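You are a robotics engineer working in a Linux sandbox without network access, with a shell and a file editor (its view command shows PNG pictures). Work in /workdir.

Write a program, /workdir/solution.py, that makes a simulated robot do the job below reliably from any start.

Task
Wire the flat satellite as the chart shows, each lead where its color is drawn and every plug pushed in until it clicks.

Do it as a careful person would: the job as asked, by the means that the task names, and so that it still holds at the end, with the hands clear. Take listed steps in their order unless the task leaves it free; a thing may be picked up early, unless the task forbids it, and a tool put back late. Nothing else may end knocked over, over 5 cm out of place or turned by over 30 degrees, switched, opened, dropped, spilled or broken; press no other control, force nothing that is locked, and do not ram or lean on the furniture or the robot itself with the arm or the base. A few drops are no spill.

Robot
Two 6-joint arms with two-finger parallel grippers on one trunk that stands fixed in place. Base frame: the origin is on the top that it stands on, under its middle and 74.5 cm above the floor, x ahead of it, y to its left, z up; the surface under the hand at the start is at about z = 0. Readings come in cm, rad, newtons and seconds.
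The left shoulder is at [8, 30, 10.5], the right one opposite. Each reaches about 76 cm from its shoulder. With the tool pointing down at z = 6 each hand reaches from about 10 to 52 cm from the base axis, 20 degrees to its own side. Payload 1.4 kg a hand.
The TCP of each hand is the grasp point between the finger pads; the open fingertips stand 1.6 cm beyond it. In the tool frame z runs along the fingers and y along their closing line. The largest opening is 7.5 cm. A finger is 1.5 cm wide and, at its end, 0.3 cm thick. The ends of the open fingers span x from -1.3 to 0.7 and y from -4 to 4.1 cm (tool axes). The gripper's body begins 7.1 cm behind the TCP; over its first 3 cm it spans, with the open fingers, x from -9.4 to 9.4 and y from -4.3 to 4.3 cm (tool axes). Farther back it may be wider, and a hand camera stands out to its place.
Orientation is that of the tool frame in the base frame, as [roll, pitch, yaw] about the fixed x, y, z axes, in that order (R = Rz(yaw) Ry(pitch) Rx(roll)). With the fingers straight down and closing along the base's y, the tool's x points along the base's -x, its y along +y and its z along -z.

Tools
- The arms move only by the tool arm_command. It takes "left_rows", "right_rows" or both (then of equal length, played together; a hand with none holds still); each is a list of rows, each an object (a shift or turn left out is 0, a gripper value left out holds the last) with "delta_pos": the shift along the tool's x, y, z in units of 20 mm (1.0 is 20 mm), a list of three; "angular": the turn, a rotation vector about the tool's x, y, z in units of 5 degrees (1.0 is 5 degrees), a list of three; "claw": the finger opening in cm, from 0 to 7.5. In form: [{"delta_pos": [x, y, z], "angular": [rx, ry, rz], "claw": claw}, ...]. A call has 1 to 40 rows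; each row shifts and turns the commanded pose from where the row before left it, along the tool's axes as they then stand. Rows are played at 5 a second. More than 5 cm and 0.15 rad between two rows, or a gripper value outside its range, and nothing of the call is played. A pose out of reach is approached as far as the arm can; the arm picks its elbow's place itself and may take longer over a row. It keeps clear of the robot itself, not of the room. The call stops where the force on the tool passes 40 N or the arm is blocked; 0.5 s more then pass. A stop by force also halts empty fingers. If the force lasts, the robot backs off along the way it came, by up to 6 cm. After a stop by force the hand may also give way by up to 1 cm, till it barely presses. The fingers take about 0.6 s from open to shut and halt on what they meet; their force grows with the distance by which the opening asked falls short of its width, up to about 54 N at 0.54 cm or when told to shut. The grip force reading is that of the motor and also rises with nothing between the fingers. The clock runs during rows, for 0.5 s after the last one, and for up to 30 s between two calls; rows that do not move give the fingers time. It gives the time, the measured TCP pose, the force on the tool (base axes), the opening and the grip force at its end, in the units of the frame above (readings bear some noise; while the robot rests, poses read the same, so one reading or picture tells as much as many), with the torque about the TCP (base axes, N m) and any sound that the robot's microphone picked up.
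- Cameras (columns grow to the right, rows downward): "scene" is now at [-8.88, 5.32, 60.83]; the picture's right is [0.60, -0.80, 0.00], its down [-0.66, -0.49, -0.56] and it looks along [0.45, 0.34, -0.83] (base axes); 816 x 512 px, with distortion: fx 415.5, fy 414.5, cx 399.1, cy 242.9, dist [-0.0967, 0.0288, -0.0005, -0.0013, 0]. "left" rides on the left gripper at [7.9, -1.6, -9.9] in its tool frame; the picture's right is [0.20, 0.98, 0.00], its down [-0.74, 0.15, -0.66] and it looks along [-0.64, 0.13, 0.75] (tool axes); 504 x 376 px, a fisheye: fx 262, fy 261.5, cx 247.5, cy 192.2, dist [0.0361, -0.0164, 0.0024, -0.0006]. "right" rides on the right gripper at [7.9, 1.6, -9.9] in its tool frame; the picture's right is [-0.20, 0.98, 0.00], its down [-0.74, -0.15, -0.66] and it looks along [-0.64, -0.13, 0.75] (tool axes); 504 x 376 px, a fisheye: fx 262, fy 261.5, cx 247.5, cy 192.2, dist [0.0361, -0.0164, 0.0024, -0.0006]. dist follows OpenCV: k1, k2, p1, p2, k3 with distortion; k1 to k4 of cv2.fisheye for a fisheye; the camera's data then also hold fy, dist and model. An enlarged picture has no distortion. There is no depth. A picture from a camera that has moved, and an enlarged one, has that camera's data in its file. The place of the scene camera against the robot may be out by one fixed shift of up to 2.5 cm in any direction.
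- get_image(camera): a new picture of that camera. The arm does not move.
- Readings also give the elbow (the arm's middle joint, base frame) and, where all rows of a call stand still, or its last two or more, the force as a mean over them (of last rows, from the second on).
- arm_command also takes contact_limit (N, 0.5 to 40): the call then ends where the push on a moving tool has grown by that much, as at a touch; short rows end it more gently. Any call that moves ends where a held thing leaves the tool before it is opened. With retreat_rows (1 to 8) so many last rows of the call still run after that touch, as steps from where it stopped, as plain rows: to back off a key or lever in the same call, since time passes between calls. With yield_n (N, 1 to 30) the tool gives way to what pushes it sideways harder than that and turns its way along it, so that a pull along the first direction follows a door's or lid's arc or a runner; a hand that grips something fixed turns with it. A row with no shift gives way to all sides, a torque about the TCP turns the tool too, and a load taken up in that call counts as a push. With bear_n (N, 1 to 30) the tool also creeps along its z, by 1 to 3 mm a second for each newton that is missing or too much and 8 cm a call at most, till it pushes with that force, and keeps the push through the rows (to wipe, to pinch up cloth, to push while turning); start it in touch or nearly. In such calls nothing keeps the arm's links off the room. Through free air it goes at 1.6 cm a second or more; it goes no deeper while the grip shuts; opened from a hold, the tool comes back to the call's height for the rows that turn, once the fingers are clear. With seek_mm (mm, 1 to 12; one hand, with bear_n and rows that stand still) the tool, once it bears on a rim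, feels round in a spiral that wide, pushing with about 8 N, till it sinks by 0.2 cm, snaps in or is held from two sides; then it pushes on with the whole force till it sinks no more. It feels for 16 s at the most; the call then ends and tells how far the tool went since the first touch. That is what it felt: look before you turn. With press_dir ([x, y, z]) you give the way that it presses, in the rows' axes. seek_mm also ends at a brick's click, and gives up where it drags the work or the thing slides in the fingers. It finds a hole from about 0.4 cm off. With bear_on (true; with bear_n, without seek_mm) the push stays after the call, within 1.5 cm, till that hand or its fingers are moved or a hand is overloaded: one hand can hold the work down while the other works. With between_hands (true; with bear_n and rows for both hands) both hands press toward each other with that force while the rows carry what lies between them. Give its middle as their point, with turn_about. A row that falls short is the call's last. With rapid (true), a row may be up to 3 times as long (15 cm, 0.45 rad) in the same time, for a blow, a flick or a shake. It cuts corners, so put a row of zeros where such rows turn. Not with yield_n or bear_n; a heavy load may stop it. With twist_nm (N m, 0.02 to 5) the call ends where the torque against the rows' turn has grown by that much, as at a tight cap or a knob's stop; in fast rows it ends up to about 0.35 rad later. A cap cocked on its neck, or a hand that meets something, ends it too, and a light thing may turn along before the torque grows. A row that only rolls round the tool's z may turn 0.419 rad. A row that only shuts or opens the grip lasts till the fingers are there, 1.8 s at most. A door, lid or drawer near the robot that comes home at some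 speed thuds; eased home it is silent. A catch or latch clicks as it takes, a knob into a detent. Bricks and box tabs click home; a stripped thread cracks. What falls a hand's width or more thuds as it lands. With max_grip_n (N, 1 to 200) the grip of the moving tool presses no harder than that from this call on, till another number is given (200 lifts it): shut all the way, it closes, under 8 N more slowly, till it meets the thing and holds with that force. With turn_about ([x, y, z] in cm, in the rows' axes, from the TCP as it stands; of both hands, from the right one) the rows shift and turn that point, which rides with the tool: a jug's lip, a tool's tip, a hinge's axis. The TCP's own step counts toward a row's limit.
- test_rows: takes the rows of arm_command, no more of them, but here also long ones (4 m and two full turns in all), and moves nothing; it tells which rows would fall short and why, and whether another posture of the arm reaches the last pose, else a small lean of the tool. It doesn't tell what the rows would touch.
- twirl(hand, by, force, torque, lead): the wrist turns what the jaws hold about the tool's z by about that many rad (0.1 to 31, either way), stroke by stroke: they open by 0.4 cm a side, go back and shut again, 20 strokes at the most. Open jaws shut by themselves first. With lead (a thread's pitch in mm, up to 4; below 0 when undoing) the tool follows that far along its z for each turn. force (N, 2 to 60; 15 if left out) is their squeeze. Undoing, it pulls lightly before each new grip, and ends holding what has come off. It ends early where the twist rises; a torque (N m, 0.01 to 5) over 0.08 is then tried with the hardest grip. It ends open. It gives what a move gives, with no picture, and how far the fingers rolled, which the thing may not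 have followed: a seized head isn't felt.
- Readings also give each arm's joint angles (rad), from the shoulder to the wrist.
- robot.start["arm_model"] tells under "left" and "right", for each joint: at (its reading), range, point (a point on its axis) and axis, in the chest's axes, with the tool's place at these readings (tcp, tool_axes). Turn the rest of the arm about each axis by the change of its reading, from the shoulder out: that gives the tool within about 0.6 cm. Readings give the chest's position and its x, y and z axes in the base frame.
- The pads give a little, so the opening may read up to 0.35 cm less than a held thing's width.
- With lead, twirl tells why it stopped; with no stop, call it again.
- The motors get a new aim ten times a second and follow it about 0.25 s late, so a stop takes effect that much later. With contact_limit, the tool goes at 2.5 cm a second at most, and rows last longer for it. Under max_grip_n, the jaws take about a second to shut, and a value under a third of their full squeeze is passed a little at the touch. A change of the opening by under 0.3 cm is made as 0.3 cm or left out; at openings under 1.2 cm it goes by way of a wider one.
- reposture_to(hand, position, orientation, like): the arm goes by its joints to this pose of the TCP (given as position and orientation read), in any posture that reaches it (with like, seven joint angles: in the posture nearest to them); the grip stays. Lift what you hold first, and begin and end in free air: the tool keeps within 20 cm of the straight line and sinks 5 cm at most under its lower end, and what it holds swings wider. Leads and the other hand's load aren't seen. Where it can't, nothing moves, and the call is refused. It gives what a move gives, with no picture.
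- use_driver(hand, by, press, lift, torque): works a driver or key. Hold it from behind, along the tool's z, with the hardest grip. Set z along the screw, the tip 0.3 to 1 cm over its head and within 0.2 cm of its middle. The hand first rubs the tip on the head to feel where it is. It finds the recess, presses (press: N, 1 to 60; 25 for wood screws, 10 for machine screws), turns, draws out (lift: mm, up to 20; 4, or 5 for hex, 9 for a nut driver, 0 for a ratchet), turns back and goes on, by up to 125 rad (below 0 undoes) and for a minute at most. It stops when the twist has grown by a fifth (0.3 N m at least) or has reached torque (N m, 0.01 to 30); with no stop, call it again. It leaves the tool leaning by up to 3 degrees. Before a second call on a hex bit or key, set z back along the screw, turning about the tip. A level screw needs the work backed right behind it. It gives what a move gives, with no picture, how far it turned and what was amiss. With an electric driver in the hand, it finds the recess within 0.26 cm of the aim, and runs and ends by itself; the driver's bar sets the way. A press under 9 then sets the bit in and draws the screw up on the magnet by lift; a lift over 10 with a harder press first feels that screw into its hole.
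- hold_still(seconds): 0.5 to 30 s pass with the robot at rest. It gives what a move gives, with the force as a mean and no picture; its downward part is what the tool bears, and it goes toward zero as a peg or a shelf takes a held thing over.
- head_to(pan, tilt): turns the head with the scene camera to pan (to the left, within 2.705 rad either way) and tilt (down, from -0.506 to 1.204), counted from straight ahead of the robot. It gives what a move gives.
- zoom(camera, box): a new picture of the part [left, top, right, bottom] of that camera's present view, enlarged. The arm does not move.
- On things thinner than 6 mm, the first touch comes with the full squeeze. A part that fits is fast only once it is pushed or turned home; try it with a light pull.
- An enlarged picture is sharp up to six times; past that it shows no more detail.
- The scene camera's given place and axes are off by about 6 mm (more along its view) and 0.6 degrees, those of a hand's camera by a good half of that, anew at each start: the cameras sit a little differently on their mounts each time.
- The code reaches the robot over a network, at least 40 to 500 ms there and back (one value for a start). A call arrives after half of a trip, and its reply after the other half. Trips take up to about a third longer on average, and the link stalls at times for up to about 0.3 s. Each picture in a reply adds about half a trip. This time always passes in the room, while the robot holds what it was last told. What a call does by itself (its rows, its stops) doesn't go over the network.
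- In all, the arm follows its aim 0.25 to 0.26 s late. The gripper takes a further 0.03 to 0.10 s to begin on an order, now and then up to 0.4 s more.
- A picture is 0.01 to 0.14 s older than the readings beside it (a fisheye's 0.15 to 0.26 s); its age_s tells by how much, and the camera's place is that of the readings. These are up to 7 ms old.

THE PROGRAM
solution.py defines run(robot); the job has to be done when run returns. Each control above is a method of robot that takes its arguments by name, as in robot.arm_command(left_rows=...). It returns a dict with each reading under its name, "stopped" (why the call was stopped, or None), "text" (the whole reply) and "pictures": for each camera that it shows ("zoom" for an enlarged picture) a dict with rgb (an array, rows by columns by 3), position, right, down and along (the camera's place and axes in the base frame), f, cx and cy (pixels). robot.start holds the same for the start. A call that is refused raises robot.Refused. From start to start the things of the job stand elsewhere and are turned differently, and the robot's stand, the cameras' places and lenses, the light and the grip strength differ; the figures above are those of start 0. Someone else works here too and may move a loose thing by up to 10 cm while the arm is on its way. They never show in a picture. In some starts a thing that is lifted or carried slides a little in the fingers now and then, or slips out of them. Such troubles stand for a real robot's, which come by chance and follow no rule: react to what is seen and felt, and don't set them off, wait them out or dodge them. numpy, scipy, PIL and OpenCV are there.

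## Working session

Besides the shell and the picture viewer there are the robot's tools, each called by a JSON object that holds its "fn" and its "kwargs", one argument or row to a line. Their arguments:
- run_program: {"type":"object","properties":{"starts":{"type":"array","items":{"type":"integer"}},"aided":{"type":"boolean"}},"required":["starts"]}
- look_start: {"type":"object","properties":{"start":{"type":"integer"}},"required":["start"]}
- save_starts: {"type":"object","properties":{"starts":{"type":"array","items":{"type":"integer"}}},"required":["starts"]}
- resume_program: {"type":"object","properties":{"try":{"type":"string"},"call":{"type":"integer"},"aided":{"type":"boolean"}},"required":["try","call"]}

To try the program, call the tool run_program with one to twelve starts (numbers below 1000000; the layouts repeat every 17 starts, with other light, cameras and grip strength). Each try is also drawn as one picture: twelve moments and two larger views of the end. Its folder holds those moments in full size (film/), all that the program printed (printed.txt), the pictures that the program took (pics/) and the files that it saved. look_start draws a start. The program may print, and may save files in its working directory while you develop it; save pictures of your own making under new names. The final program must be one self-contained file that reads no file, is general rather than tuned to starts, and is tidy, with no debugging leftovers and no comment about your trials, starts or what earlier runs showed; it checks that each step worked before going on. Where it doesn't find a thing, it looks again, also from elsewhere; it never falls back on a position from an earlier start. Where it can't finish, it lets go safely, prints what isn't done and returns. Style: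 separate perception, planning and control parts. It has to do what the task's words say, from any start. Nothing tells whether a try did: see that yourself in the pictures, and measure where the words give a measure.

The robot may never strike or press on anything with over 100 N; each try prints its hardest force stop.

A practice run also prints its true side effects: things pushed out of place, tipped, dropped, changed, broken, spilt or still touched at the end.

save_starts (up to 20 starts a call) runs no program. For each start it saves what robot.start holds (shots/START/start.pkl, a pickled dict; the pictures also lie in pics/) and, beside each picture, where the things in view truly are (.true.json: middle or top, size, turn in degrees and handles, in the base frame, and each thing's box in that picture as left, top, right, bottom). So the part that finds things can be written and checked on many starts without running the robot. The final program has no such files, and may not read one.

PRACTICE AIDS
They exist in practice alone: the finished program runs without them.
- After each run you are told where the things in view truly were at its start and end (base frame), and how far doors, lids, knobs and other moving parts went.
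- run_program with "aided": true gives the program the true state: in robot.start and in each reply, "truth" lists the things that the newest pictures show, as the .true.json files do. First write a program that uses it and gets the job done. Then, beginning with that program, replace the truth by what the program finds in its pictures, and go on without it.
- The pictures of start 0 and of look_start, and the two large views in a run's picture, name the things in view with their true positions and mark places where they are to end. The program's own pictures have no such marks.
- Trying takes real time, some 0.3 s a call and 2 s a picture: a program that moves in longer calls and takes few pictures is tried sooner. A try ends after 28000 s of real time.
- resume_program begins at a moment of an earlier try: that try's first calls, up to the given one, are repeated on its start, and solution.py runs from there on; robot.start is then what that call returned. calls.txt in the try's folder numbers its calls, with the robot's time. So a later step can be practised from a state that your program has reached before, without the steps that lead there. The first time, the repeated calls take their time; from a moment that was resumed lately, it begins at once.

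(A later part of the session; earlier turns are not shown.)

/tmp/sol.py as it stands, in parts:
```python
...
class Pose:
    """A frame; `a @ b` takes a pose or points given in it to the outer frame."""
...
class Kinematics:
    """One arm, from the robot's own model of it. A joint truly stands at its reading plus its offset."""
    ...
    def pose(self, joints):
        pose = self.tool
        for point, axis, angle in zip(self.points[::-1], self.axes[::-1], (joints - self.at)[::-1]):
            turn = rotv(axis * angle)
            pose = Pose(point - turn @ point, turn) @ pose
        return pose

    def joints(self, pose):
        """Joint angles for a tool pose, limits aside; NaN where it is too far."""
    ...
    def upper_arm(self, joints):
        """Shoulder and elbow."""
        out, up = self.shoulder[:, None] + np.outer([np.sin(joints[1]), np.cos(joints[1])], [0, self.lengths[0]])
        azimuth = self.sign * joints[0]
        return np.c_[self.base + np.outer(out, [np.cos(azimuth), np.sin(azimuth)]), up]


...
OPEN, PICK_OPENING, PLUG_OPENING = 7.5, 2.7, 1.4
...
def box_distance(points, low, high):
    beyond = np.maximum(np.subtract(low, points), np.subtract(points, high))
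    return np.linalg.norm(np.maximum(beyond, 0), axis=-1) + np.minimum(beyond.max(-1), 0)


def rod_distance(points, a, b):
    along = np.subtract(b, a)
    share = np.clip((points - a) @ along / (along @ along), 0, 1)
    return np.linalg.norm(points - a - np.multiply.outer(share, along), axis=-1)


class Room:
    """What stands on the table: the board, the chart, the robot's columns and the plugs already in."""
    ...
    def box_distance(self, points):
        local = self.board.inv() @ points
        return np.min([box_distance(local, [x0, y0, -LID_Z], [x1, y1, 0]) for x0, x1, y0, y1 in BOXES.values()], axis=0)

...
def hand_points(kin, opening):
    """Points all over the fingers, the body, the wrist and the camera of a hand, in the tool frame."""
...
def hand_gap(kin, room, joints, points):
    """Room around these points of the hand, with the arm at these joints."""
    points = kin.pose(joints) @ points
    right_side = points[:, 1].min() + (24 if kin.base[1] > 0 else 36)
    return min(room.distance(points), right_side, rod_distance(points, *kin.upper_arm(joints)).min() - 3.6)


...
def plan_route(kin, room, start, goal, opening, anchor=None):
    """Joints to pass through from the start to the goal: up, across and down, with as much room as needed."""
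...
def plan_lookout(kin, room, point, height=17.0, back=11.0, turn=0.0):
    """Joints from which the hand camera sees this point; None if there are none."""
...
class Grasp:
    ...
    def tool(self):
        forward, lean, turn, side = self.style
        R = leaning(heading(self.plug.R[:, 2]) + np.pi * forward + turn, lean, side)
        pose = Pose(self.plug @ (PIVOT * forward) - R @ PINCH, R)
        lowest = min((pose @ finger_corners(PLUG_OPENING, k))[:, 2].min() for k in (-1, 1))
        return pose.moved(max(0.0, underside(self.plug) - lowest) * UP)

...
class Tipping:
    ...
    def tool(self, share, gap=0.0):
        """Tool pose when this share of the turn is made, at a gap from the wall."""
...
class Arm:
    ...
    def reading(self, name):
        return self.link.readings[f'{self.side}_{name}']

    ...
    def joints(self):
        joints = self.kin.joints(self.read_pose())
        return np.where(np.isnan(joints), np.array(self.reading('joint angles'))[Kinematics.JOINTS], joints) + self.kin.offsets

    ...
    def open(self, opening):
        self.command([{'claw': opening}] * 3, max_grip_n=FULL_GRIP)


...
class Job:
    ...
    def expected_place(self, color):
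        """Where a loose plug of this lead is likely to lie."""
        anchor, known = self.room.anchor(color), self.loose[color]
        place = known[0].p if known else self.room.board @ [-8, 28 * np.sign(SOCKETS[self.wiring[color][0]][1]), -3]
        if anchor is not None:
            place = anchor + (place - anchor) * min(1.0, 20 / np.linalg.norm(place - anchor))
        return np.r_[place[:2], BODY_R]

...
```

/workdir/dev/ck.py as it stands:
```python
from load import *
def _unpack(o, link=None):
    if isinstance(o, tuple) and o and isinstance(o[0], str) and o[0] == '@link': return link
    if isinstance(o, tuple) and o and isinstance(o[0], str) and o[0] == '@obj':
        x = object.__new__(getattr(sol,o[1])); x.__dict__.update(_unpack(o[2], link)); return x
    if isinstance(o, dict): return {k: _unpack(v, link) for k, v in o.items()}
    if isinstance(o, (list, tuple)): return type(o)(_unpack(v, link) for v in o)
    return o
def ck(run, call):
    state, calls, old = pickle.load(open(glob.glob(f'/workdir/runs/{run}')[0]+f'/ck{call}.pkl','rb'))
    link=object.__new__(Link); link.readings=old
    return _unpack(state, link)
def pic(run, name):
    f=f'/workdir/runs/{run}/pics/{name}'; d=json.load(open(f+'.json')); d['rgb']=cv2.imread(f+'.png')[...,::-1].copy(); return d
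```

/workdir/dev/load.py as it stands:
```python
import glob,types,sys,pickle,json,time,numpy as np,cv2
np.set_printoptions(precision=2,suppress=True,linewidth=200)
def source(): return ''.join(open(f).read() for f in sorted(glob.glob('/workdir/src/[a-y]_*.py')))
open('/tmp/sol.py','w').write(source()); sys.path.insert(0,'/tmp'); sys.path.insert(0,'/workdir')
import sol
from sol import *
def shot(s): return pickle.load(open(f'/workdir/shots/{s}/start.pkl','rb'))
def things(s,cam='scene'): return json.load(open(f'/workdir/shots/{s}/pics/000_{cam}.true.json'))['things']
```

```bash
cd /workdir/dev && cat > probe_fit.py <<'E'
from ck import *
import re,collections
D=sum((pickle.load(open(f'../runs/018_start{s}/probe.pkl','rb')) for s in (0,1,2)),[])
s=shot(0); kin=Kinematics(s['arm_model']['left'],np.array(s['chest position']))
ok=[];bad=[];edge=[]
for p,t in D:
    m=re.search(r'\(row (\d+): (.*?);',t)
    if not m: ok+=list(p[4::3]); ok.append(p[-1]); continue
    k=int(m[1])-1
    if k<5: continue
    if 'body' in m[2]: edge.append((p[k-1],p[k])); ok+=list(p[4:k:3])
    elif 'other' in m[2]: bad.append(p[k])
ok=np.array(ok)
if __name__=='__main__':
    print(len(ok),len(edge),len(bad), kin.points, kin.wrist)
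    P=hand_points(kin,2.7); groups={'fing':P[:-107],'body':P[-107:-47],'wrist':P[-47:-27],'cam':P[-27:]}
    room=Room(Pose([100,0,3.6]))
    rows=[]
    for a,b in edge:
        T=kin.pose(a); sh,el=kin.upper_arm(a)
        r=[]
        for g,pts in groups.items():
            w=T@pts
            r+=[rod_distance(w,sh,el).min(),rod_distance(w,[*kin.base,0],[*kin.base,12]).min(),rod_distance(w,[0,0,0],[0,0,60]).min()]
        rows.append(np.r_[T.p,a,r])
    rows=np.array(rows); np.set_printoptions(precision=1,linewidth=220)
    print('pos, joints, [upper base post] x fing body wrist cam')
    for r in rows[np.argsort(rows[:,3]>-1.0)][::7]: print(r[:3],r[3:9].round(1),r[9:].reshape(4,3).T.ravel())
    print(np.array([kin.pose(q).p for q in bad]))
E
python3 probe_fit.py
```

```text
9762 482 17 [[ 5.98 30.    6.4 ]
 [ 7.98 29.98 10.49]
 [19.05 29.89 34.46]
 [44.22 29.69 36.12]
 [48.09 29.66 28.67]
 [44.1  29.67 25.19]] [ -4.4   -0.   -16.62]
pos, joints, [upper base post] x fing body wrist cam
[14.2 46.2  1.8] [-1.  -0.2  2.4  0.8  1.6 -0.3] [14.6 13.5 15.2  3.9 16.1 15.4 16.8  5.7 45.6 44.6 44.5 36. ]
[11.7 39.2  7. ] [-1.2 -0.6  2.5  1.3  1.7  1.2] [ 5.8  5.8 10.5 11.8  7.4  6.8 11.4 12.4 37.4 36.4 37.5 36.7]
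[13.  46.3  1.8] [-1.1 -0.3  2.5  0.8  1.7  0.1] [14.8 13.7 15.5  3.9 16.4 15.7 17.1  5.7 46.4 45.7 45.  35.6]
[ 8.1 41.5  9. ] [-1.3 -0.7  2.4  1.2  1.5 -0.5] [ 7.1  7.6 11.9  4.2  8.6  8.4 12.8  5.5 38.8 37.3 36.4 30. ]
[ 9.8 41.7  1.8] [-1.1 -0.4  2.6  1.   1.5 -0.9] [ 8.   6.7  9.6  6.4  9.3  8.5 10.9  7.6 39.7 38.9 40.9 36.3]
[10.9 41.9  1.8] [-1.5 -0.1  2.4  1.   1.5  0.6] [ 9.6  8.9 12.4  9.8 10.9 10.8 14.3 11.  41.3 41.3 44.6 38.7]
[12.9 44.3  1.8] [-1.1 -0.2  2.4  0.9  1.5 -0.3] [12.9 12.4 14.7  3.6 14.5 14.3 16.4  5.4 44.1 43.7 45.9 36. ]
[18.3 23.8  1.8] [ 0.2 -0.2  2.5  0.9  1.4  0.1] [11.1 10.6 12.6  3.2 12.3 12.3 14.3  4.3 28.1 27.8 30.9 24.3]
[ 2.3 -3.2 14. ] [ 1.7  0.4  1.3  1.4  1.6 -0.1] [24.8 22.9 21.6 12.8 32.7 33.7 37.  25.3  2.   1.9  3.1  4.4]
[15.9 30.2  9. ] [ 0.3 -0.7  2.4  1.4  2.   1.5] [ 5.   5.4 10.5 10.   6.2  6.  11.4 10.9 31.2 29.1 23.9 19.2]
[16.9 34.   5. ] [-0.7 -0.7  2.6  1.3  1.1 -1.9] [ 5.9  5.   9.2 10.7  7.8  6.7  9.9 12.2 30.9 30.6 33.9 42.8]
[11.5 12.3  1.8] [ 1.6  0.1  2.3  1.   1.8 -1. ] [14.6 13.8 16.4 14.5 16.2 15.7 18.9 16.4  5.4  3.9  0.9 18.8]
[15.4 29.9  1.8] [ 0.5 -0.3  2.6  1.1  1.7 -0.6] [ 6.3  5.4  9.1  4.2  7.4  7.2 10.7  5.  26.1 25.1 26.3 33.2]
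[17.2 27.5  1.8] [-0.2 -0.5  2.6  1.   1.5  1. ] [ 7.   5.2  7.9 10.6  7.9  6.9  9.  11.6 31.6 31.7 33.4 22.4]
[15.6  6.   1.8] [1.3 0.  2.2 0.8 2.  1.4] [20.5 19.  20.3 23.7 22.1 21.  22.4 25.4 13.8 12.1  7.8  2. ]
[9.  2.3 1.8] [ 1.4  0.2  2.   0.9  1.2 -1. ] [22.9 21.2 20.9 19.2 24.7 23.9 26.  20.9  2.7  2.7  6.7 17.9]
[13.8 -1.6  1.8] [ 1.5  0.2  2.1  0.7  1.6 -1.1] [26.5 23.9 19.9 22.2 28.2 26.3 27.2 24.6  4.7  3.1  3.9 18.2]
[12.1 18.5  1.8] [ 0.9 -0.1  2.4  1.   1.5  0.1] [11.3 11.1 13.7  3.  11.8 13.  15.5  4.5 18.8 18.  20.  21.5]
[ 9.2 -1.5  1.8] [1.3 0.4 1.8 1.  1.5 1.1] [25.9 23.6 20.8 24.9 28.6 27.9 30.2 30.   8.6  9.7 12.3  0.7]
[14.4 35.4  9. ] [-0.4 -0.8  2.4  1.3  1.5 -1. ] [ 4.9  5.4 10.4  7.5  6.1  5.8 11.   7.9 33.6 32.1 32.3 36.7]
[13.3 36.8  9. ] [-0.7 -0.9  2.4  1.3  1.8  0.9] [ 4.9  5.5 10.2  7.9  6.1  5.8 10.6  8.  35.8 34.  30.6 25.8]
[19.7 43.8  1.8] [-0.8 -0.3  2.5  0.7  1.5 -0.3] [15.1 13.3 14.7  3.9 16.6 15.2 16.3  5.7 44.4 42.8 41.7 36. ]
[ 2.9 -5.   9. ] [1.4 0.4 1.5 1.3 1.2 1.1] [25.7 23.1 21.  23.9 31.8 31.1 33.9 34.7  3.8  6.1  9.7  2.9]
[12.8 18.8  5. ] [ 0.9 -0.4  2.4  1.1  1.5  0.1] [10.  10.1 13.3  2.8 12.  12.  14.6  4.  19.4 18.5 20.4 22.2]
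[ -1.7 -12.9   7. ] [ 1.7  0.5  1.4  0.9  1.4 -0.2] [33.3 29.5 21.  21.4 40.6 39.1 39.6 29.2 10.1  8.3  5.3  0.8]
[6.2 6.5 1.8] [ 1.5 -0.   2.3  0.7  1.4 -0.1] [20.2 19.  18.4  9.  21.9 21.  22.1 10.9  3.5  2.9  5.  15.6]
[12.4 43.2  7. ] [-0.9 -0.4  2.3  1.1  1.7 -0.3] [10.6 10.7 14.2  3.3 12.5 12.4 15.7  5.1 42.  41.1 41.9 33.7]
[ 9.6 -4.7 14. ] [1.5 0.1 1.7 1.  1.8 0.9] [27.7 25.  20.9 24.  30.8 29.6 31.7 28.1  8.1  6.3  3.   0.7]
[18.4 29.2  5. ] [-0.  -0.9  2.6  1.1  1.3 -1.2] [ 6.   4.4  7.8  7.5  7.8  5.9  8.1  8.5 26.6 26.1 28.7 38.5]
[15.6 30.8  1.8] [ 0.3 -0.6  2.7  1.1  1.6 -1. ] [ 5.7  4.1  7.1  7.6  6.5  5.6  8.1  8.  25.5 25.  27.1 37.9]
[7.4 0.9 5. ] [1.4 0.2 2.  0.9 1.5 0.6] [23.9 22.2 20.4 17.3 26.1 25.2 27.3 20.8  4.9  4.4  6.8  4.7]
[ 5.9 -4.6  5. ] [ 1.6  0.5  1.6  1.1  1.6 -0.5] [27.4 24.9 20.6 16.7 32.5 32.1 34.5 24.1  4.1  3.2  4.9  7.2]
[16.8 44.6  1.8] [-1.  -0.3  2.5  0.8  1.6  0. ] [15.1 13.9 15.5  4.  16.7 15.8 17.1  5.7 45.6 44.6 43.7 34.8]
[10.3  3.8 14. ] [ 1.7  0.2  1.6  1.5  1.8 -0.8] [19.9 18.8 20.4 15.5 24.6 25.  29.7 24.6  0.5  0.8  0.6 13.7]
[ 9.9 17.3  5. ] [ 0.8 -0.6  2.6  1.1  1.4  1.3] [ 7.3  6.2  9.5 14.   9.1  8.  10.2 14.7 18.3 18.6 21.3 11.2]
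[7.9 6.1 9. ] [ 1.6  0.2  1.8  1.3  1.6 -0.3] [19.9 19.5 21.  10.6 22.5 23.5 27.7 16.9  1.9  0.9  2.8 13. ]
[17.1 15.7  5. ] [ 0.9 -0.4  2.4  0.9  1.5 -0.2] [14.1 13.7 15.5  3.9 16.  15.2 16.8  5.4 19.4 18.6 20.3 24.3]
[12.6 11.4  1.8] [ 1.5  0.2  2.1  1.1  1.7 -0.6] [16.7 16.2 18.6 11.2 17.7 18.3 22.1 14.2  5.6  4.1  3.  18.5]
[ 8.6 43.6  1.8] [-0.8 -0.3  2.6  1.   1.7 -1.3] [ 9.4  8.1 10.5 12.7 10.5  9.8 11.9 13.7 40.1 39.3 41.1 43.5]
[ 8.6 17.1  5. ] [ 1.2 -0.4  2.4  1.2  1.6  1.1] [ 8.2  7.6 11.7 12.6 10.1  9.4 13.  13.6 15.4 14.2 14.9 13.3]
[15.5 31.5  1.8] [ 0.6 -0.4  2.7  1.1  1.7 -1. ] [ 6.1  4.6  7.2  8.6  6.6  5.9  8.5  8.9 24.2 23.1 22.6 37.1]
[21.  19.5  9. ] [ 0.7 -0.6  2.4  0.9  1.7  0.1] [13.7 13.4 15.4  3.6 15.4 14.4 16.1  4.7 24.3 22.6 22.4 23.7]
[  5.4 -14.7   1.8] [ 1.5  0.8  1.2  1.3  1.2 -1.8] [28.1 24.4 21.4 31.3 40.4 39.5 41.3 44.3  9.9  9.2 11.8 20.7]
[ 2.2 -1.2 14. ] [1.5 0.2 1.6 1.4 1.4 1.6] [23.7 22.2 22.3 28.2 28.  27.6 31.3 35.5  1.1  2.8  5.4  3. ]
[14.5 15.   1.8] [ 0.9 -0.1  2.4  0.9  1.4 -0.1] [14.9 14.5 16.3  4.7 16.5 16.4 18.1  6.6 17.8 17.1 19.5 22.1]
[17.8 38.3  9. ] [-0.7 -0.4  2.3  1.2  1.4 -0.2] [11.5 12.2 15.4  3.5 13.2 13.4 16.9  5.8 39.6 38.8 40.2 31.5]
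[12.9 20.8  5. ] [ 1.2 -0.8  2.6  1.1  1.9  0.7] [ 6.   5.3  8.   4.4  7.8  6.   8.3  5.5 20.6 19.3 19.5 21.7]
[22.9 18.5  1.8] [ 0.6 -0.5  2.7  0.5  1.5 -0.2] [15.6 12.7 12.6  3.7 16.9 14.6 13.6  4.8 25.8 24.5 25.2 27.1]
[20. 17.  9.] [ 0.9 -0.6  2.4  0.9  1.7 -0.1] [14.2 13.8 15.6  3.9 16.  14.9 16.4  5.1 21.9 20.2 20.3 25. ]
[13.1 20.4  1.8] [ 0.8 -0.5  2.6  1.   1.7  1.3] [ 7.6  6.1  8.7 12.1  8.7  7.8  9.9 13.4 21.6 20.6 20.6 12.1]
[ 9.3 16.2  1.8] [ 1.3 -0.5  2.6  1.   1.3 -1.5] [ 9.2  7.3  9.3 11.7 10.4  9.2 10.7 12.9 11.5 11.3 14.8 26.6]
[ -4.3 -12.6   1.8] [ 1.8  0.9  1.   1.5  1.3 -1.9] [25.3 22.  21.1 29.  39.8 39.2 41.9 45.  10.5  9.7 11.8 15.8]
[15.5 24.6  1.8] [ 0.3 -0.6  2.7  1.1  1.2 -1.4] [ 6.5  4.6  7.2  8.2  7.3  6.4  8.4  9.1 21.4 21.8 25.7 37.2]
[17.9 42.9  1.8] [-0.7 -0.2  2.4  0.8  1.6 -0.3] [14.1 13.1 15.   3.7 15.6 15.1 16.6  5.6 43.4 42.3 42.7 35.3]
[11.  17.7  5. ] [ 1.3 -0.6  2.5  1.2  1.4 -1.5] [ 7.7  6.8 10.6 11.9  9.7  8.6 11.4 13.  12.6 12.4 15.4 28.1]
[5.2 1.6 9. ] [ 1.6 -0.1  2.1  0.8  1.7  0.2] [23.5 22.1 20.  13.4 25.3 24.1 25.5 15.4  2.1  1.1  2.3 10.5]
[15.7 25.   7. ] [ 0.8 -0.7  2.5  1.4  2.   2. ] [ 5.4  5.4 10.3 13.3  6.9  6.2 10.9 14.9 26.4 24.4 19.9 15.1]
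[ 7.6 10.9  5. ] [ 1.7 -0.1  2.3  1.   1.7 -0.7] [14.3 13.7 16.5 10.6 16.3 15.6 18.7 12.2  2.7  2.5  3.1 18.7]
[ 9.5 10.4  5. ] [ 1.5  0.3  1.9  1.3  1.6 -0.4] [17.3 17.2 19.6  9.1 18.1 20.5 25.  14.7  3.6  2.8  4.7 15.4]
[11.6  9.7  7. ] [ 1.7  0.1  2.1  1.3  1.8 -1. ] [16.5 15.7 18.1 16.3 18.6 18.2 22.1 19.8  3.6  2.1  0.3 16.2]
[19.4 44.6  1.8] [-0.9 -0.5  2.6  0.6  1.5  0.1] [15.6 13.1 13.6  3.7 17.  15.  14.8  5.4 45.5 43.5 39.4 33.7]
[9.9 3.1 1.8] [1.3 0.2 2.  1.  1.5 1.2] [22.5 20.9 20.6 24.  24.3 23.5 25.9 27.1  9.3  9.6 11.4  0.6]
[12.  -2.5  7. ] [ 1.6  0.2  1.9  1.   1.6 -1.4] [26.6 24.4 21.6 25.4 29.1 28.  29.6 29.6  1.5  1.7  2.5 17.5]
[14.2 27.8  9. ] [-0.4 -0.5  2.4  1.4  1.4  0.7] [ 4.7  5.6 10.7  9.8  6.1  6.8 12.7 11.7 30.3 32.4 35.4 23.4]
[22.7 37.7  5. ] [-0.5 -0.4  2.4  0.9  1.5 -0.2] [14.1 13.5 15.3  3.7 16.  15.  16.6  5.2 40.4 38.9 38.6 33.5]
[10.4  9.8  5. ] [ 1.4 -0.5  2.5  0.7  1.6 -0.1] [15.7 14.  15.1  4.  17.6 15.7 16.3  5.6  7.3  6.8 10.  20.6]
[ 8.2 -0.2  1.8] [1.4 0.4 1.8 1.  1.5 0.4] [26.  24.2 20.9 16.6 28.7 28.4 30.6 21.3  5.3  4.7  7.   4.3]
[12.   6.   1.8] [ 1.5 -0.   2.3  0.9  1.6 -1.6] [18.9 17.6 19.1 22.3 20.5 19.6 21.1 24.   3.5  2.9  4.6 19.2]
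[ 8.4 20.6  9. ] [ 1.4 -0.5  2.3  1.3  1.5 -0.4] [ 6.4  8.4 12.7  2.6  8.3  9.4 14.5  7.3 12.1 12.1 13.  28.2]
[[  7.6 -16.1   7. ]
 [  5.2 -13.6   7. ]
 [  8.6 -17.8   7. ]
 [ 14.1 -22.4   7. ]
 [ 12.5 -17.    7. ]
 [  6.7 -16.4   9. ]
 [ 13.2 -22.   14. ]
 [ 10.5 -15.4   1.8]
 [  7.9 -16.4   9. ]
 [  7.1 -16.    5. ]
 [ 12.9 -18.4   1.8]
 [ 10.6 -17.8   7. ]
 [ 13.8 -14.1   1.8]
 [ 14.2 -19.3   1.8]
 [ 12.3 -17.2   1.8]
 [ 12.5 -17.1   1.8]
 [  9.1 -16.8   1.8]]
```

```bash
cd /workdir/dev && cat > probe_fit2.py <<'E'
from probe_fit import *
mid=np.array([(a+b)/2 for a,b in edge]); okk=ok[::6]
def prep(Q):
    T=[kin.pose(q) for q in Q]; U=np.array([kin.upper_arm(q) for q in Q])
    return np.array([t.p for t in T]),np.array([t.R for t in T]),U,Q
E_,O_=prep(mid),prep(okk)
def rod(p,a,b):
    a=np.asarray(a,float);b=np.asarray(b,float); d=b-a
    s=np.clip(((p-a)*d).sum(-1)/(d*d).sum(-1),0,1); return np.linalg.norm(p-a-s[...,None]*d,axis=-1)
def gaps(x,S):
    p,R,U,Q=S
    cam=x[0:3]; rc=x[3]; rw=x[4]; rf=x[5]
    loc=np.r_[[cam],np.linspace([-4.4,0,x[6]],[-4.4,0,-24],6),np.linspace([x[7],0,x[8]],[x[9],0,x[10]],4)]
    rad=np.r_[rc,[rw]*6,np.linspace(rf,x[11],4)]
    w=np.einsum('nij,kj->nki',R,loc)+p[:,None]
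    up=rod(w,U[:,None,0],U[:,None,1])-x[12]-rad
    base=rod(w,[6,30,0],[6,30,x[13]])-x[14]-rad
    plate=box_distance(w,[6-x[15],30-x[16],-5],[6+x[15],30+x[16],x[17]])-rad
    post=rod(w,[x[18],0,0],[x[19],0,60])-x[20]-rad
    foot=box_distance(w,[x[21],-x[23],-5],[x[22],x[23],x[24]])-rad
    return np.stack([up,base,plate,post,foot],1)
x0=np.array([8.7,1.6,-11, 2.5,3.5,0.8,-8, 0,1,-4,-5,3.5, 3.0,10,4.5, 3.6,10,2, -2,-4,3, -5,5,5,6],float)
def res(x):
    return np.r_[gaps(x,E_).min((1,2)),0.5*np.minimum(gaps(x,O_).min((1,2)),0),0.1*(x-x0)]
r=least_squares(res,x0,loss='soft_l1',f_scale=0.4,max_nfev=60); x=r.x
np.set_printoptions(precision=1)
print('cam',x[:4],'rw',x[4],'z',x[6],'fing',x[5],x[7:12],'upper',x[12],'base',x[13:15],'plate',x[15:18],'post',x[18:21],'foot',x[21:])
g=gaps(x,E_); m=g.min((1,2)); print(np.percentile(m,[0,1,5,25,50,75,95,99,100]))
print(collections.Counter((int(a.argmin()//11),int(a.argmin()%11)) for a in g))
for i in np.argsort(-m)[:25]: print(m[i].round(1),E_[0][i],mid[i],divmod(g[i].argmin(),11))
print(np.percentile(gaps(x,O_).min((1,2)),[0,.1,1,5]))
E
python3 probe_fit2.py
```

```text
cam [  8.5  -1.8 -11.8   3.6] rw 6.93792235657503 z -6.725849178372653 fing 2.812383608218954 [-1.1  2.  -2.  -6.7  6.7] upper 2.3675380190972195 base [11.6  3.6] plate [2.  8.8 4.3] post [  2.9 -24.2   1.8] foot [-6.5  1.9  4.2  3.8]
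[-2.8 -1.4 -0.8 -0.3  0.   0.3  1.   6.6 13.7]
Counter({(0, 0): 96, (0, 10): 68, (3, 1): 51, (3, 0): 36, (1, 0): 28, (2, 9): 27, (3, 10): 19, (4, 1): 17, (1, 10): 15, (2, 8): 15, (0, 1): 14, (2, 7): 13, (4, 9): 13, (3, 7): 11, (0, 2): 10, (3, 8): 8, (0, 9): 6, (2, 10): 6, (2, 1): 5, (3, 6): 4, (4, 10): 3, (1, 1): 2, (4, 0): 2, (2, 0): 2, (3, 2): 2, (3, 4): 2, (4, 8): 2, (4, 7): 2, (3, 3): 1, (3, 5): 1, (3, 9): 1})
13.7 [  9.8 -19.9   7. ] [1.3 0.9 0.9 1.3 1.2 1.5] (np.int64(4), np.int64(10))
10.0 [ 11.7 -15.8   1.8] [ 1.4  1.   0.8  1.5  1.2 -1.3] (np.int64(4), np.int64(1))
9.2 [  7.7 -16.2   1.8] [1.4 0.9 0.9 1.3 1.4 1. ] (np.int64(3), np.int64(0))
8.8 [ 17.1 -12.8   1.8] [ 1.5  0.8  1.2  1.2  1.7 -1.1] (np.int64(4), np.int64(1))
7.0 [ 13.2 -18.7   1.8] [1.5 0.7 1.3 0.8 1.9 0.9] (np.int64(4), np.int64(0))
6.5 [ 11.3 -12.    1.8] [ 1.5  0.8  1.1  1.2  1.6 -0.1] (np.int64(3), np.int64(0))
5.9 [  5.7 -13.8   1.8] [ 1.5  0.7  1.3  1.   1.2 -0.4] (np.int64(4), np.int64(10))
5.8 [  3.5 -14.7   1.8] [1.5 0.8 1.2 1.1 1.5 1.2] (np.int64(4), np.int64(10))
5.1 [  3.3 -15.3   9. ] [ 1.9  0.8  0.9  1.4  2.  -1.2] (np.int64(3), np.int64(6))
5.1 [ 13.  -18.6   1.8] [1.5 0.7 1.3 0.8 1.8 0.6] (np.int64(4), np.int64(0))
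4.8 [  4.8 -14.7   1.8] [ 1.5  0.8  1.2  1.3  1.2 -1.8] (np.int64(4), np.int64(1))
4.1 [ 10.7 -18.9   5. ] [1.5 0.6 1.4 0.7 1.7 0.3] (np.int64(3), np.int64(0))
3.6 [ -1.8 -12.9   5. ] [ 1.8  0.8  1.   1.5  1.5 -1.7] (np.int64(3), np.int64(1))
2.7 [ -5.  -12.4   1.8] [ 1.8  0.9  1.   1.5  1.3 -1.9] (np.int64(4), np.int64(1))
2.1 [4.3 7.7 9. ] [ 1.8 -0.2  2.1  1.2  2.   1.4] (np.int64(3), np.int64(10))
1.3 [ 9.1 17.6  7. ] [ 1.6 -0.4  2.4  1.2  1.5 -0.9] (np.int64(2), np.int64(7))
1.3 [15.3 -4.1  1.8] [ 1.6  0.4  1.8  0.9  1.9 -1.3] (np.int64(4), np.int64(1))
1.2 [12.2 36.9  7. ] [-1.1 -0.2  2.3  1.3  1.5  0.2] (np.int64(0), np.int64(0))
1.2 [11.7  5.2  5. ] [ 1.5  0.3  1.8  1.3  1.6 -0.7] (np.int64(3), np.int64(1))
1.1 [10.   3.8 14. ] [ 1.7  0.2  1.6  1.5  1.8 -0.8] (np.int64(3), np.int64(1))
1.1 [12.2  5.8  7. ] [ 1.6  0.2  1.9  1.2  1.8 -0.7] (np.int64(3), np.int64(1))
1.1 [ 3.8  6.2 14. ] [ 1.9 -0.2  2.   1.3  1.6 -1.6] (np.int64(3), np.int64(1))
1.1 [13.3  2.6  5. ] [ 1.5  0.1  2.   0.9  1.8 -0.9] (np.int64(3), np.int64(1))
1.0 [14.8  4.4  1.8] [ 1.5  0.2  2.1  0.9  1.9 -0.6] (np.int64(3), np.int64(1))
1.0 [12.4 11.3  1.8] [ 1.5  0.2  2.1  1.1  1.7 -0.6] (np.int64(4), np.int64(1))
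[-1.6 -1.2 -0.1  1. ]
```

```bash
cd /workdir/dev && python3 - <<'E'
from ck import *
j=ck('017_start0',182); k=j.left.kin
m=pickle.load(open('../runs/017_start0/moves.pkl','rb'))
i0=[i for i,(s,a,q) in enumerate(m) if np.allclose(a,j.left.aim)][0]
for s,a,q in m[i0-6:i0+4]: print(k.pose(a+k.offsets).p,k.pose(q+k.offsets).p,q,np.degrees(a-q))
j2=ck('017_start0',184); print(j2.left.tool().p, j2.left.joints(), j2.left.reading('force'))
g=plan_lookout(k,j.room,j.expected_place('orange')); print(g,k.pose(g).p)
for q in plan_route(k,j.room,j.left.joints(),g,OPEN): print(q,k.pose(q).p,hand_gap(k,j.room,q,hand_points(k,OPEN)))
E
sed -n 178,186p ../runs/017_start0/calls.txt
```

```text
[23.27 19.78  6.89] [23.16 19.93  7.86] [ 0.6  -0.68  2.52  0.77  1.69  0.23] [ 2.31  2.92  0.55 -1.23  3.31  2.85]
[23.32 19.94  6.66] [23.26 20.07  7.65] [ 0.59 -0.66  2.52  0.77  1.69  0.23] [ 2.28  2.99  0.5  -1.1   3.16  2.58]
[23.32 19.93  5.56] [23.26 20.04  6.98] [ 0.59 -0.66  2.55  0.74  1.69  0.24] [ 2.17  3.31  1.36 -2.24  3.06  2.44]
[23.32 19.93  4.75] [23.21 20.05  6.57] [ 0.59 -0.67  2.56  0.72  1.69  0.24] [ 2.    3.83  2.04 -3.37  2.92  2.46]
[23.31 19.93  4.05] [23.2  20.05  6.08] [ 0.59 -0.67  2.58  0.7   1.7   0.24] [ 1.93  4.32  2.3  -3.97  2.84  2.43]
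[23.2  20.05  6.08] [23.21 20.05  6.08] [ 0.59 -0.67  2.58  0.7   1.7   0.24] [ 0.02 -0.02  0.01  0.02  0.01  0.02]
[20.33 21.07 11.38] [23.16 20.06  5.38] [ 0.59 -0.66  2.61  0.67  1.69  0.24] [  3.62  -7.41 -11.51  19.39   1.89   3.13]
[22.41 18.2   9.94] [22.47 18.34  9.11] [ 0.6  -0.63  2.44  0.83  1.6   0.27] [-0.05  0.37 -2.1   1.96 -0.55  0.17]
[13.65 42.88 17.  ] [13.57 42.8  16.45] [-1.05 -0.5   2.03  1.41  1.55  0.02] [ 0.71  1.66 -2.16  1.66  0.55  0.04]
[18.43 50.67  6.31] [18.77 50.79  6.51] [-0.73 -0.01  2.12  1.1   1.73 -1.17] [ 0.21  1.12 -0.17  0.98  0.8  -0.21]
[22.47 18.34  9.11] [ 0.6  -0.63  2.43  0.81  1.61  0.25] [0.9, 1.5, -3.2]
[-1.03 -0.47  1.99  1.41  1.57  0.  ] [13.65 42.88 17.  ]
[ 0.59 -0.67  2.5   0.75  1.71  0.21] [23.16 20.06  7.92] 0.6050954963911273
[ 0.59 -0.67  2.4   0.85  1.71  0.21] [23.16 20.06 10.46] 1.6351284894609566
[ 0.59 -0.65  2.3   0.94  1.71  0.21] [23.16 20.06 13.  ] 2.7744773163147647
[-1.03 -0.47  1.99  1.41  1.57  0.  ] [13.65 42.88 17.  ] 3.2363961085306543
178 321.2 s arm_command
179 323.1 s arm_command
180 324.1 s arm_command
181 325.8 s arm_command
182 326.9 s arm_command
183 328.2 s arm_command
184 329.8 s arm_command
185 333.7 s arm_command
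186 334.1 s get_image
```

```bash
cd /workdir/dev && cat > probe_fit2.py <<'E'
from probe_fit import *
mid=np.array([(a+b)/2 for a,b in edge]); okk=ok[::6]
def prep(Q):
    T=[kin.pose(q) for q in Q]; U=np.array([kin.upper_arm(q) for q in Q])
    return np.array([t.p for t in T]),np.array([t.R for t in T]),U,Q
E_,O_=prep(mid),prep(okk)
def rod(p,a,b):
    a=np.asarray(a,float);b=np.asarray(b,float); d=b-a
    s=np.clip(((p-a)*d).sum(-1)/(d*d).sum(-1),0,1); return np.linalg.norm(p-a-s[...,None]*d,axis=-1)
B0=np.array([[8.5,-1.8,-11.8,3.6],[-0.5,0,0.8,2],[-2,0,-2.5,4],[-4.4,0,-7,6.5],[-4.4,0,-12,5.5],[-4.4,0,-17,5],[-4.4,0,-23,5]])
N=len(B0)
def gaps(x,S):
    p,R,U,Q=S
    b=x[:4*N].reshape(N,4); y=x[4*N:]
    w=np.einsum('nij,kj->nki',R,b[:,:3])+p[:,None]; rad=b[:,3]
    up=rod(w,U[:,None,0],U[:,None,1])-y[0]
    base=np.minimum(*[rod(w,[6,s,0],[6,s,y[1]])-y[2] for s in (30,-30)])
    plate=np.minimum(*[box_distance(w,[6-y[3],s-y[4],-5],[6+y[3],s+y[4],y[5]]) for s in (30,-30)])
    post=rod(w,[y[6],0,0],[y[7],0,60])-y[8]
    foot=box_distance(w,[y[9],-y[11],-5],[y[10],y[11],y[12]])
    return np.stack([up,base,plate,post,foot],1)-rad
x0=np.r_[B0.ravel(),2.4,11.6,3.6, 3,9.5,3, 2,-22,2.5, -6.5,3,4.5,4]
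wt=np.r_[np.tile([.2,.5,.2,.1],N),np.full(13,0.1)]
def res(x):
    return np.r_[gaps(x,E_).min((1,2)),0.5*np.minimum(gaps(x,O_).min((1,2)),0),wt*(x-x0)]
r=least_squares(res,x0,loss='cauchy',f_scale=0.6,max_nfev=60); x=r.x
np.set_printoptions(precision=1)
y=x[4*N:]; print(x[:4*N].reshape(N,4)); print('upper',y[0],'base',y[1:3],'plate',y[3:6],'post',y[6:9],'foot',y[9:])
g=gaps(x,E_); m=g.min((1,2)); print(np.percentile(m,[0,1,5,25,50,75,95,99,100]))
print(collections.Counter((int(a.argmin()//N),int(a.argmin()%N)) for a in g))
for i in np.argsort(-m)[:20]: print(m[i].round(1),E_[0][i],mid[i],divmod(int(g[i].argmin()),N),'cam',kin.pose(mid[i])@B0[0,:3],'wrist',kin.pose(mid[i])@B0[5,:3])
print(np.percentile(gaps(x,O_).min((1,2)),[0,.1,1,5]))
E
python3 probe_fit2.py
```

```text
[[  8.5  -1.8 -11.8   3.7]
 [ -0.9  -0.1  -0.2   4.4]
 [ -1.6   0.   -6.9   6.7]
 [ -6.1  -0.4  -7.3   6.6]
 [ -4.4   0.  -12.    5.5]
 [ -4.4   0.  -17.    5. ]
 [ -4.7  -0.1 -23.5   7.5]]
upper 2.234203448173866 base [11.5  3.5] plate [1.7 8.5 4.6] post [  3. -23.   1.] foot [-6.5  1.4  2.7  5. ]
[-2.7 -1.1 -0.7 -0.2  0.   0.2  0.7  1.7  4.2]
Counter({(0, 0): 93, (0, 2): 89, (3, 3): 48, (2, 1): 46, (3, 0): 31, (1, 0): 30, (3, 1): 27, (2, 2): 26, (1, 2): 19, (4, 3): 14, (4, 2): 13, (3, 2): 11, (4, 1): 11, (2, 3): 8, (3, 6): 7, (0, 3): 4, (2, 0): 3, (0, 1): 2})
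4.2 [ -1.8 -12.9   5. ] [ 1.8  0.8  1.   1.5  1.5 -1.7] (3, 3) cam [  6.5 -16.4  16.5] wrist [ -6.  -13.3  22. ]
3.4 [ -5.  -12.4   1.8] [ 1.8  0.9  1.   1.5  1.3 -1.9] (2, 0) cam [  5.2 -17.8  10.8] wrist [ -5.5 -14.5  19.2]
3.3 [  3.3 -15.3   9. ] [ 1.9  0.8  0.9  1.4  2.  -1.2] (2, 1) cam [  6.7 -11.4  22.7] wrist [ -7.  -14.4  23.2]
2.5 [4.3 7.7 9. ] [ 1.8 -0.2  2.1  1.2  2.   1.4] (3, 2) cam [-8.4 10.5 15.7] wrist [ 0.8  8.8 26.2]
2.2 [ 3.8  6.2 14. ] [ 1.9 -0.2  2.   1.3  1.6 -1.6] (3, 3) cam [12.4  6.7 25.8] wrist [-0.5  9.3 30.8]
1.6 [-6.2 -9.   7. ] [ 1.9  0.6  1.3  1.3  1.3 -1.6] (3, 3) cam [  5.1 -11.3  16. ] wrist [-5.8 -9.4 24.6]
1.6 [3.8 9.7 1.8] [ 1.7 -0.2  2.4  0.8  1.9  1.1] (4, 2) cam [-7.1 14.7 10.2] wrist [ 2.3  9.7 19.3]
1.1 [  4.8 -14.7   1.8] [ 1.5  0.8  1.2  1.3  1.2 -1.8] (2, 2) cam [ 17.5 -15.4   9.1] wrist [  7.7 -14.9  19.1]
1.0 [5.3 7.9 1.8] [ 1.7 -0.2  2.4  0.8  1.5 -1.6] (4, 2) cam [15.1  8.7 12.6] wrist [ 2.7 10.  19.1]
1.0 [13.3 19.3  1.8] [ 0.9 -0.3  2.5  1.2  1.3 -2. ] (2, 1) cam [24.7 23.7  9.9] wrist [15.8 18.2 19.2]
1.0 [13.1 18.8  5. ] [ 1.7 -0.2  2.5  1.2  1.8 -1. ] (2, 1) cam [16.3 20.5 19.2] wrist [ 4.2 13.3 19.2]
0.9 [ 7.2  1.4 14. ] [1.4 0.2 1.6 1.5 1.6 1.1] (3, 0) cam [-2.   1.7 25.4] wrist [10.6 -1.1 31. ]
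0.9 [11.7  5.2  5. ] [ 1.5  0.3  1.8  1.3  1.6 -0.7] (3, 3) cam [15.3  9.7 18.5] wrist [ 8.8 -2.5 20.5]
0.9 [12.2 36.9  7. ] [-1.1 -0.2  2.3  1.3  1.5  0.2] (2, 1) cam [12.6 32.4 20.9] wrist [13.8 46.4 21.7]
0.8 [6.9 0.9 5. ] [1.4 0.2 2.  0.9 1.5 0.6] (3, 1) cam [ 0.8  7.4 16.6] wrist [11.2 -0.4 22. ]
0.8 [ 5.2  2.2 14. ] [ 1.6 -0.   1.8  1.2  1.3 -0.9] (3, 3) cam [13.9 10.3 22.6] wrist [ 6.5  2.4 31.5]
0.8 [15.4 22.4  1.8] [ 0.3 -0.7  2.7  1.   1.6  1.1] (0, 2) cam [ 9.2 15.8 13.3] wrist [16.5 26.4 18.8]
0.8 [14.  -9.7  1.8] [1.4 0.4 1.8 0.6 1.7 0.5] (3, 0) cam [ 4.8 -1.3  9.6] wrist [12.9 -7.5 19.2]
0.7 [14.5 31.1  7. ] [ 0.3 -0.3  2.4  1.3  1.6 -0.6] (0, 2) cam [11.3 34.7 20.8] wrist [21.3 24.9 22. ]
0.7 [  7.3 -15.2   1.8] [1.5 0.5 1.6 0.7 1.7 0.5] (3, 0) cam [-0.2 -5.4  9.6] wrist [  7.3 -12.5  19.2]
[-1.2 -0.7 -0.   0.8]
```

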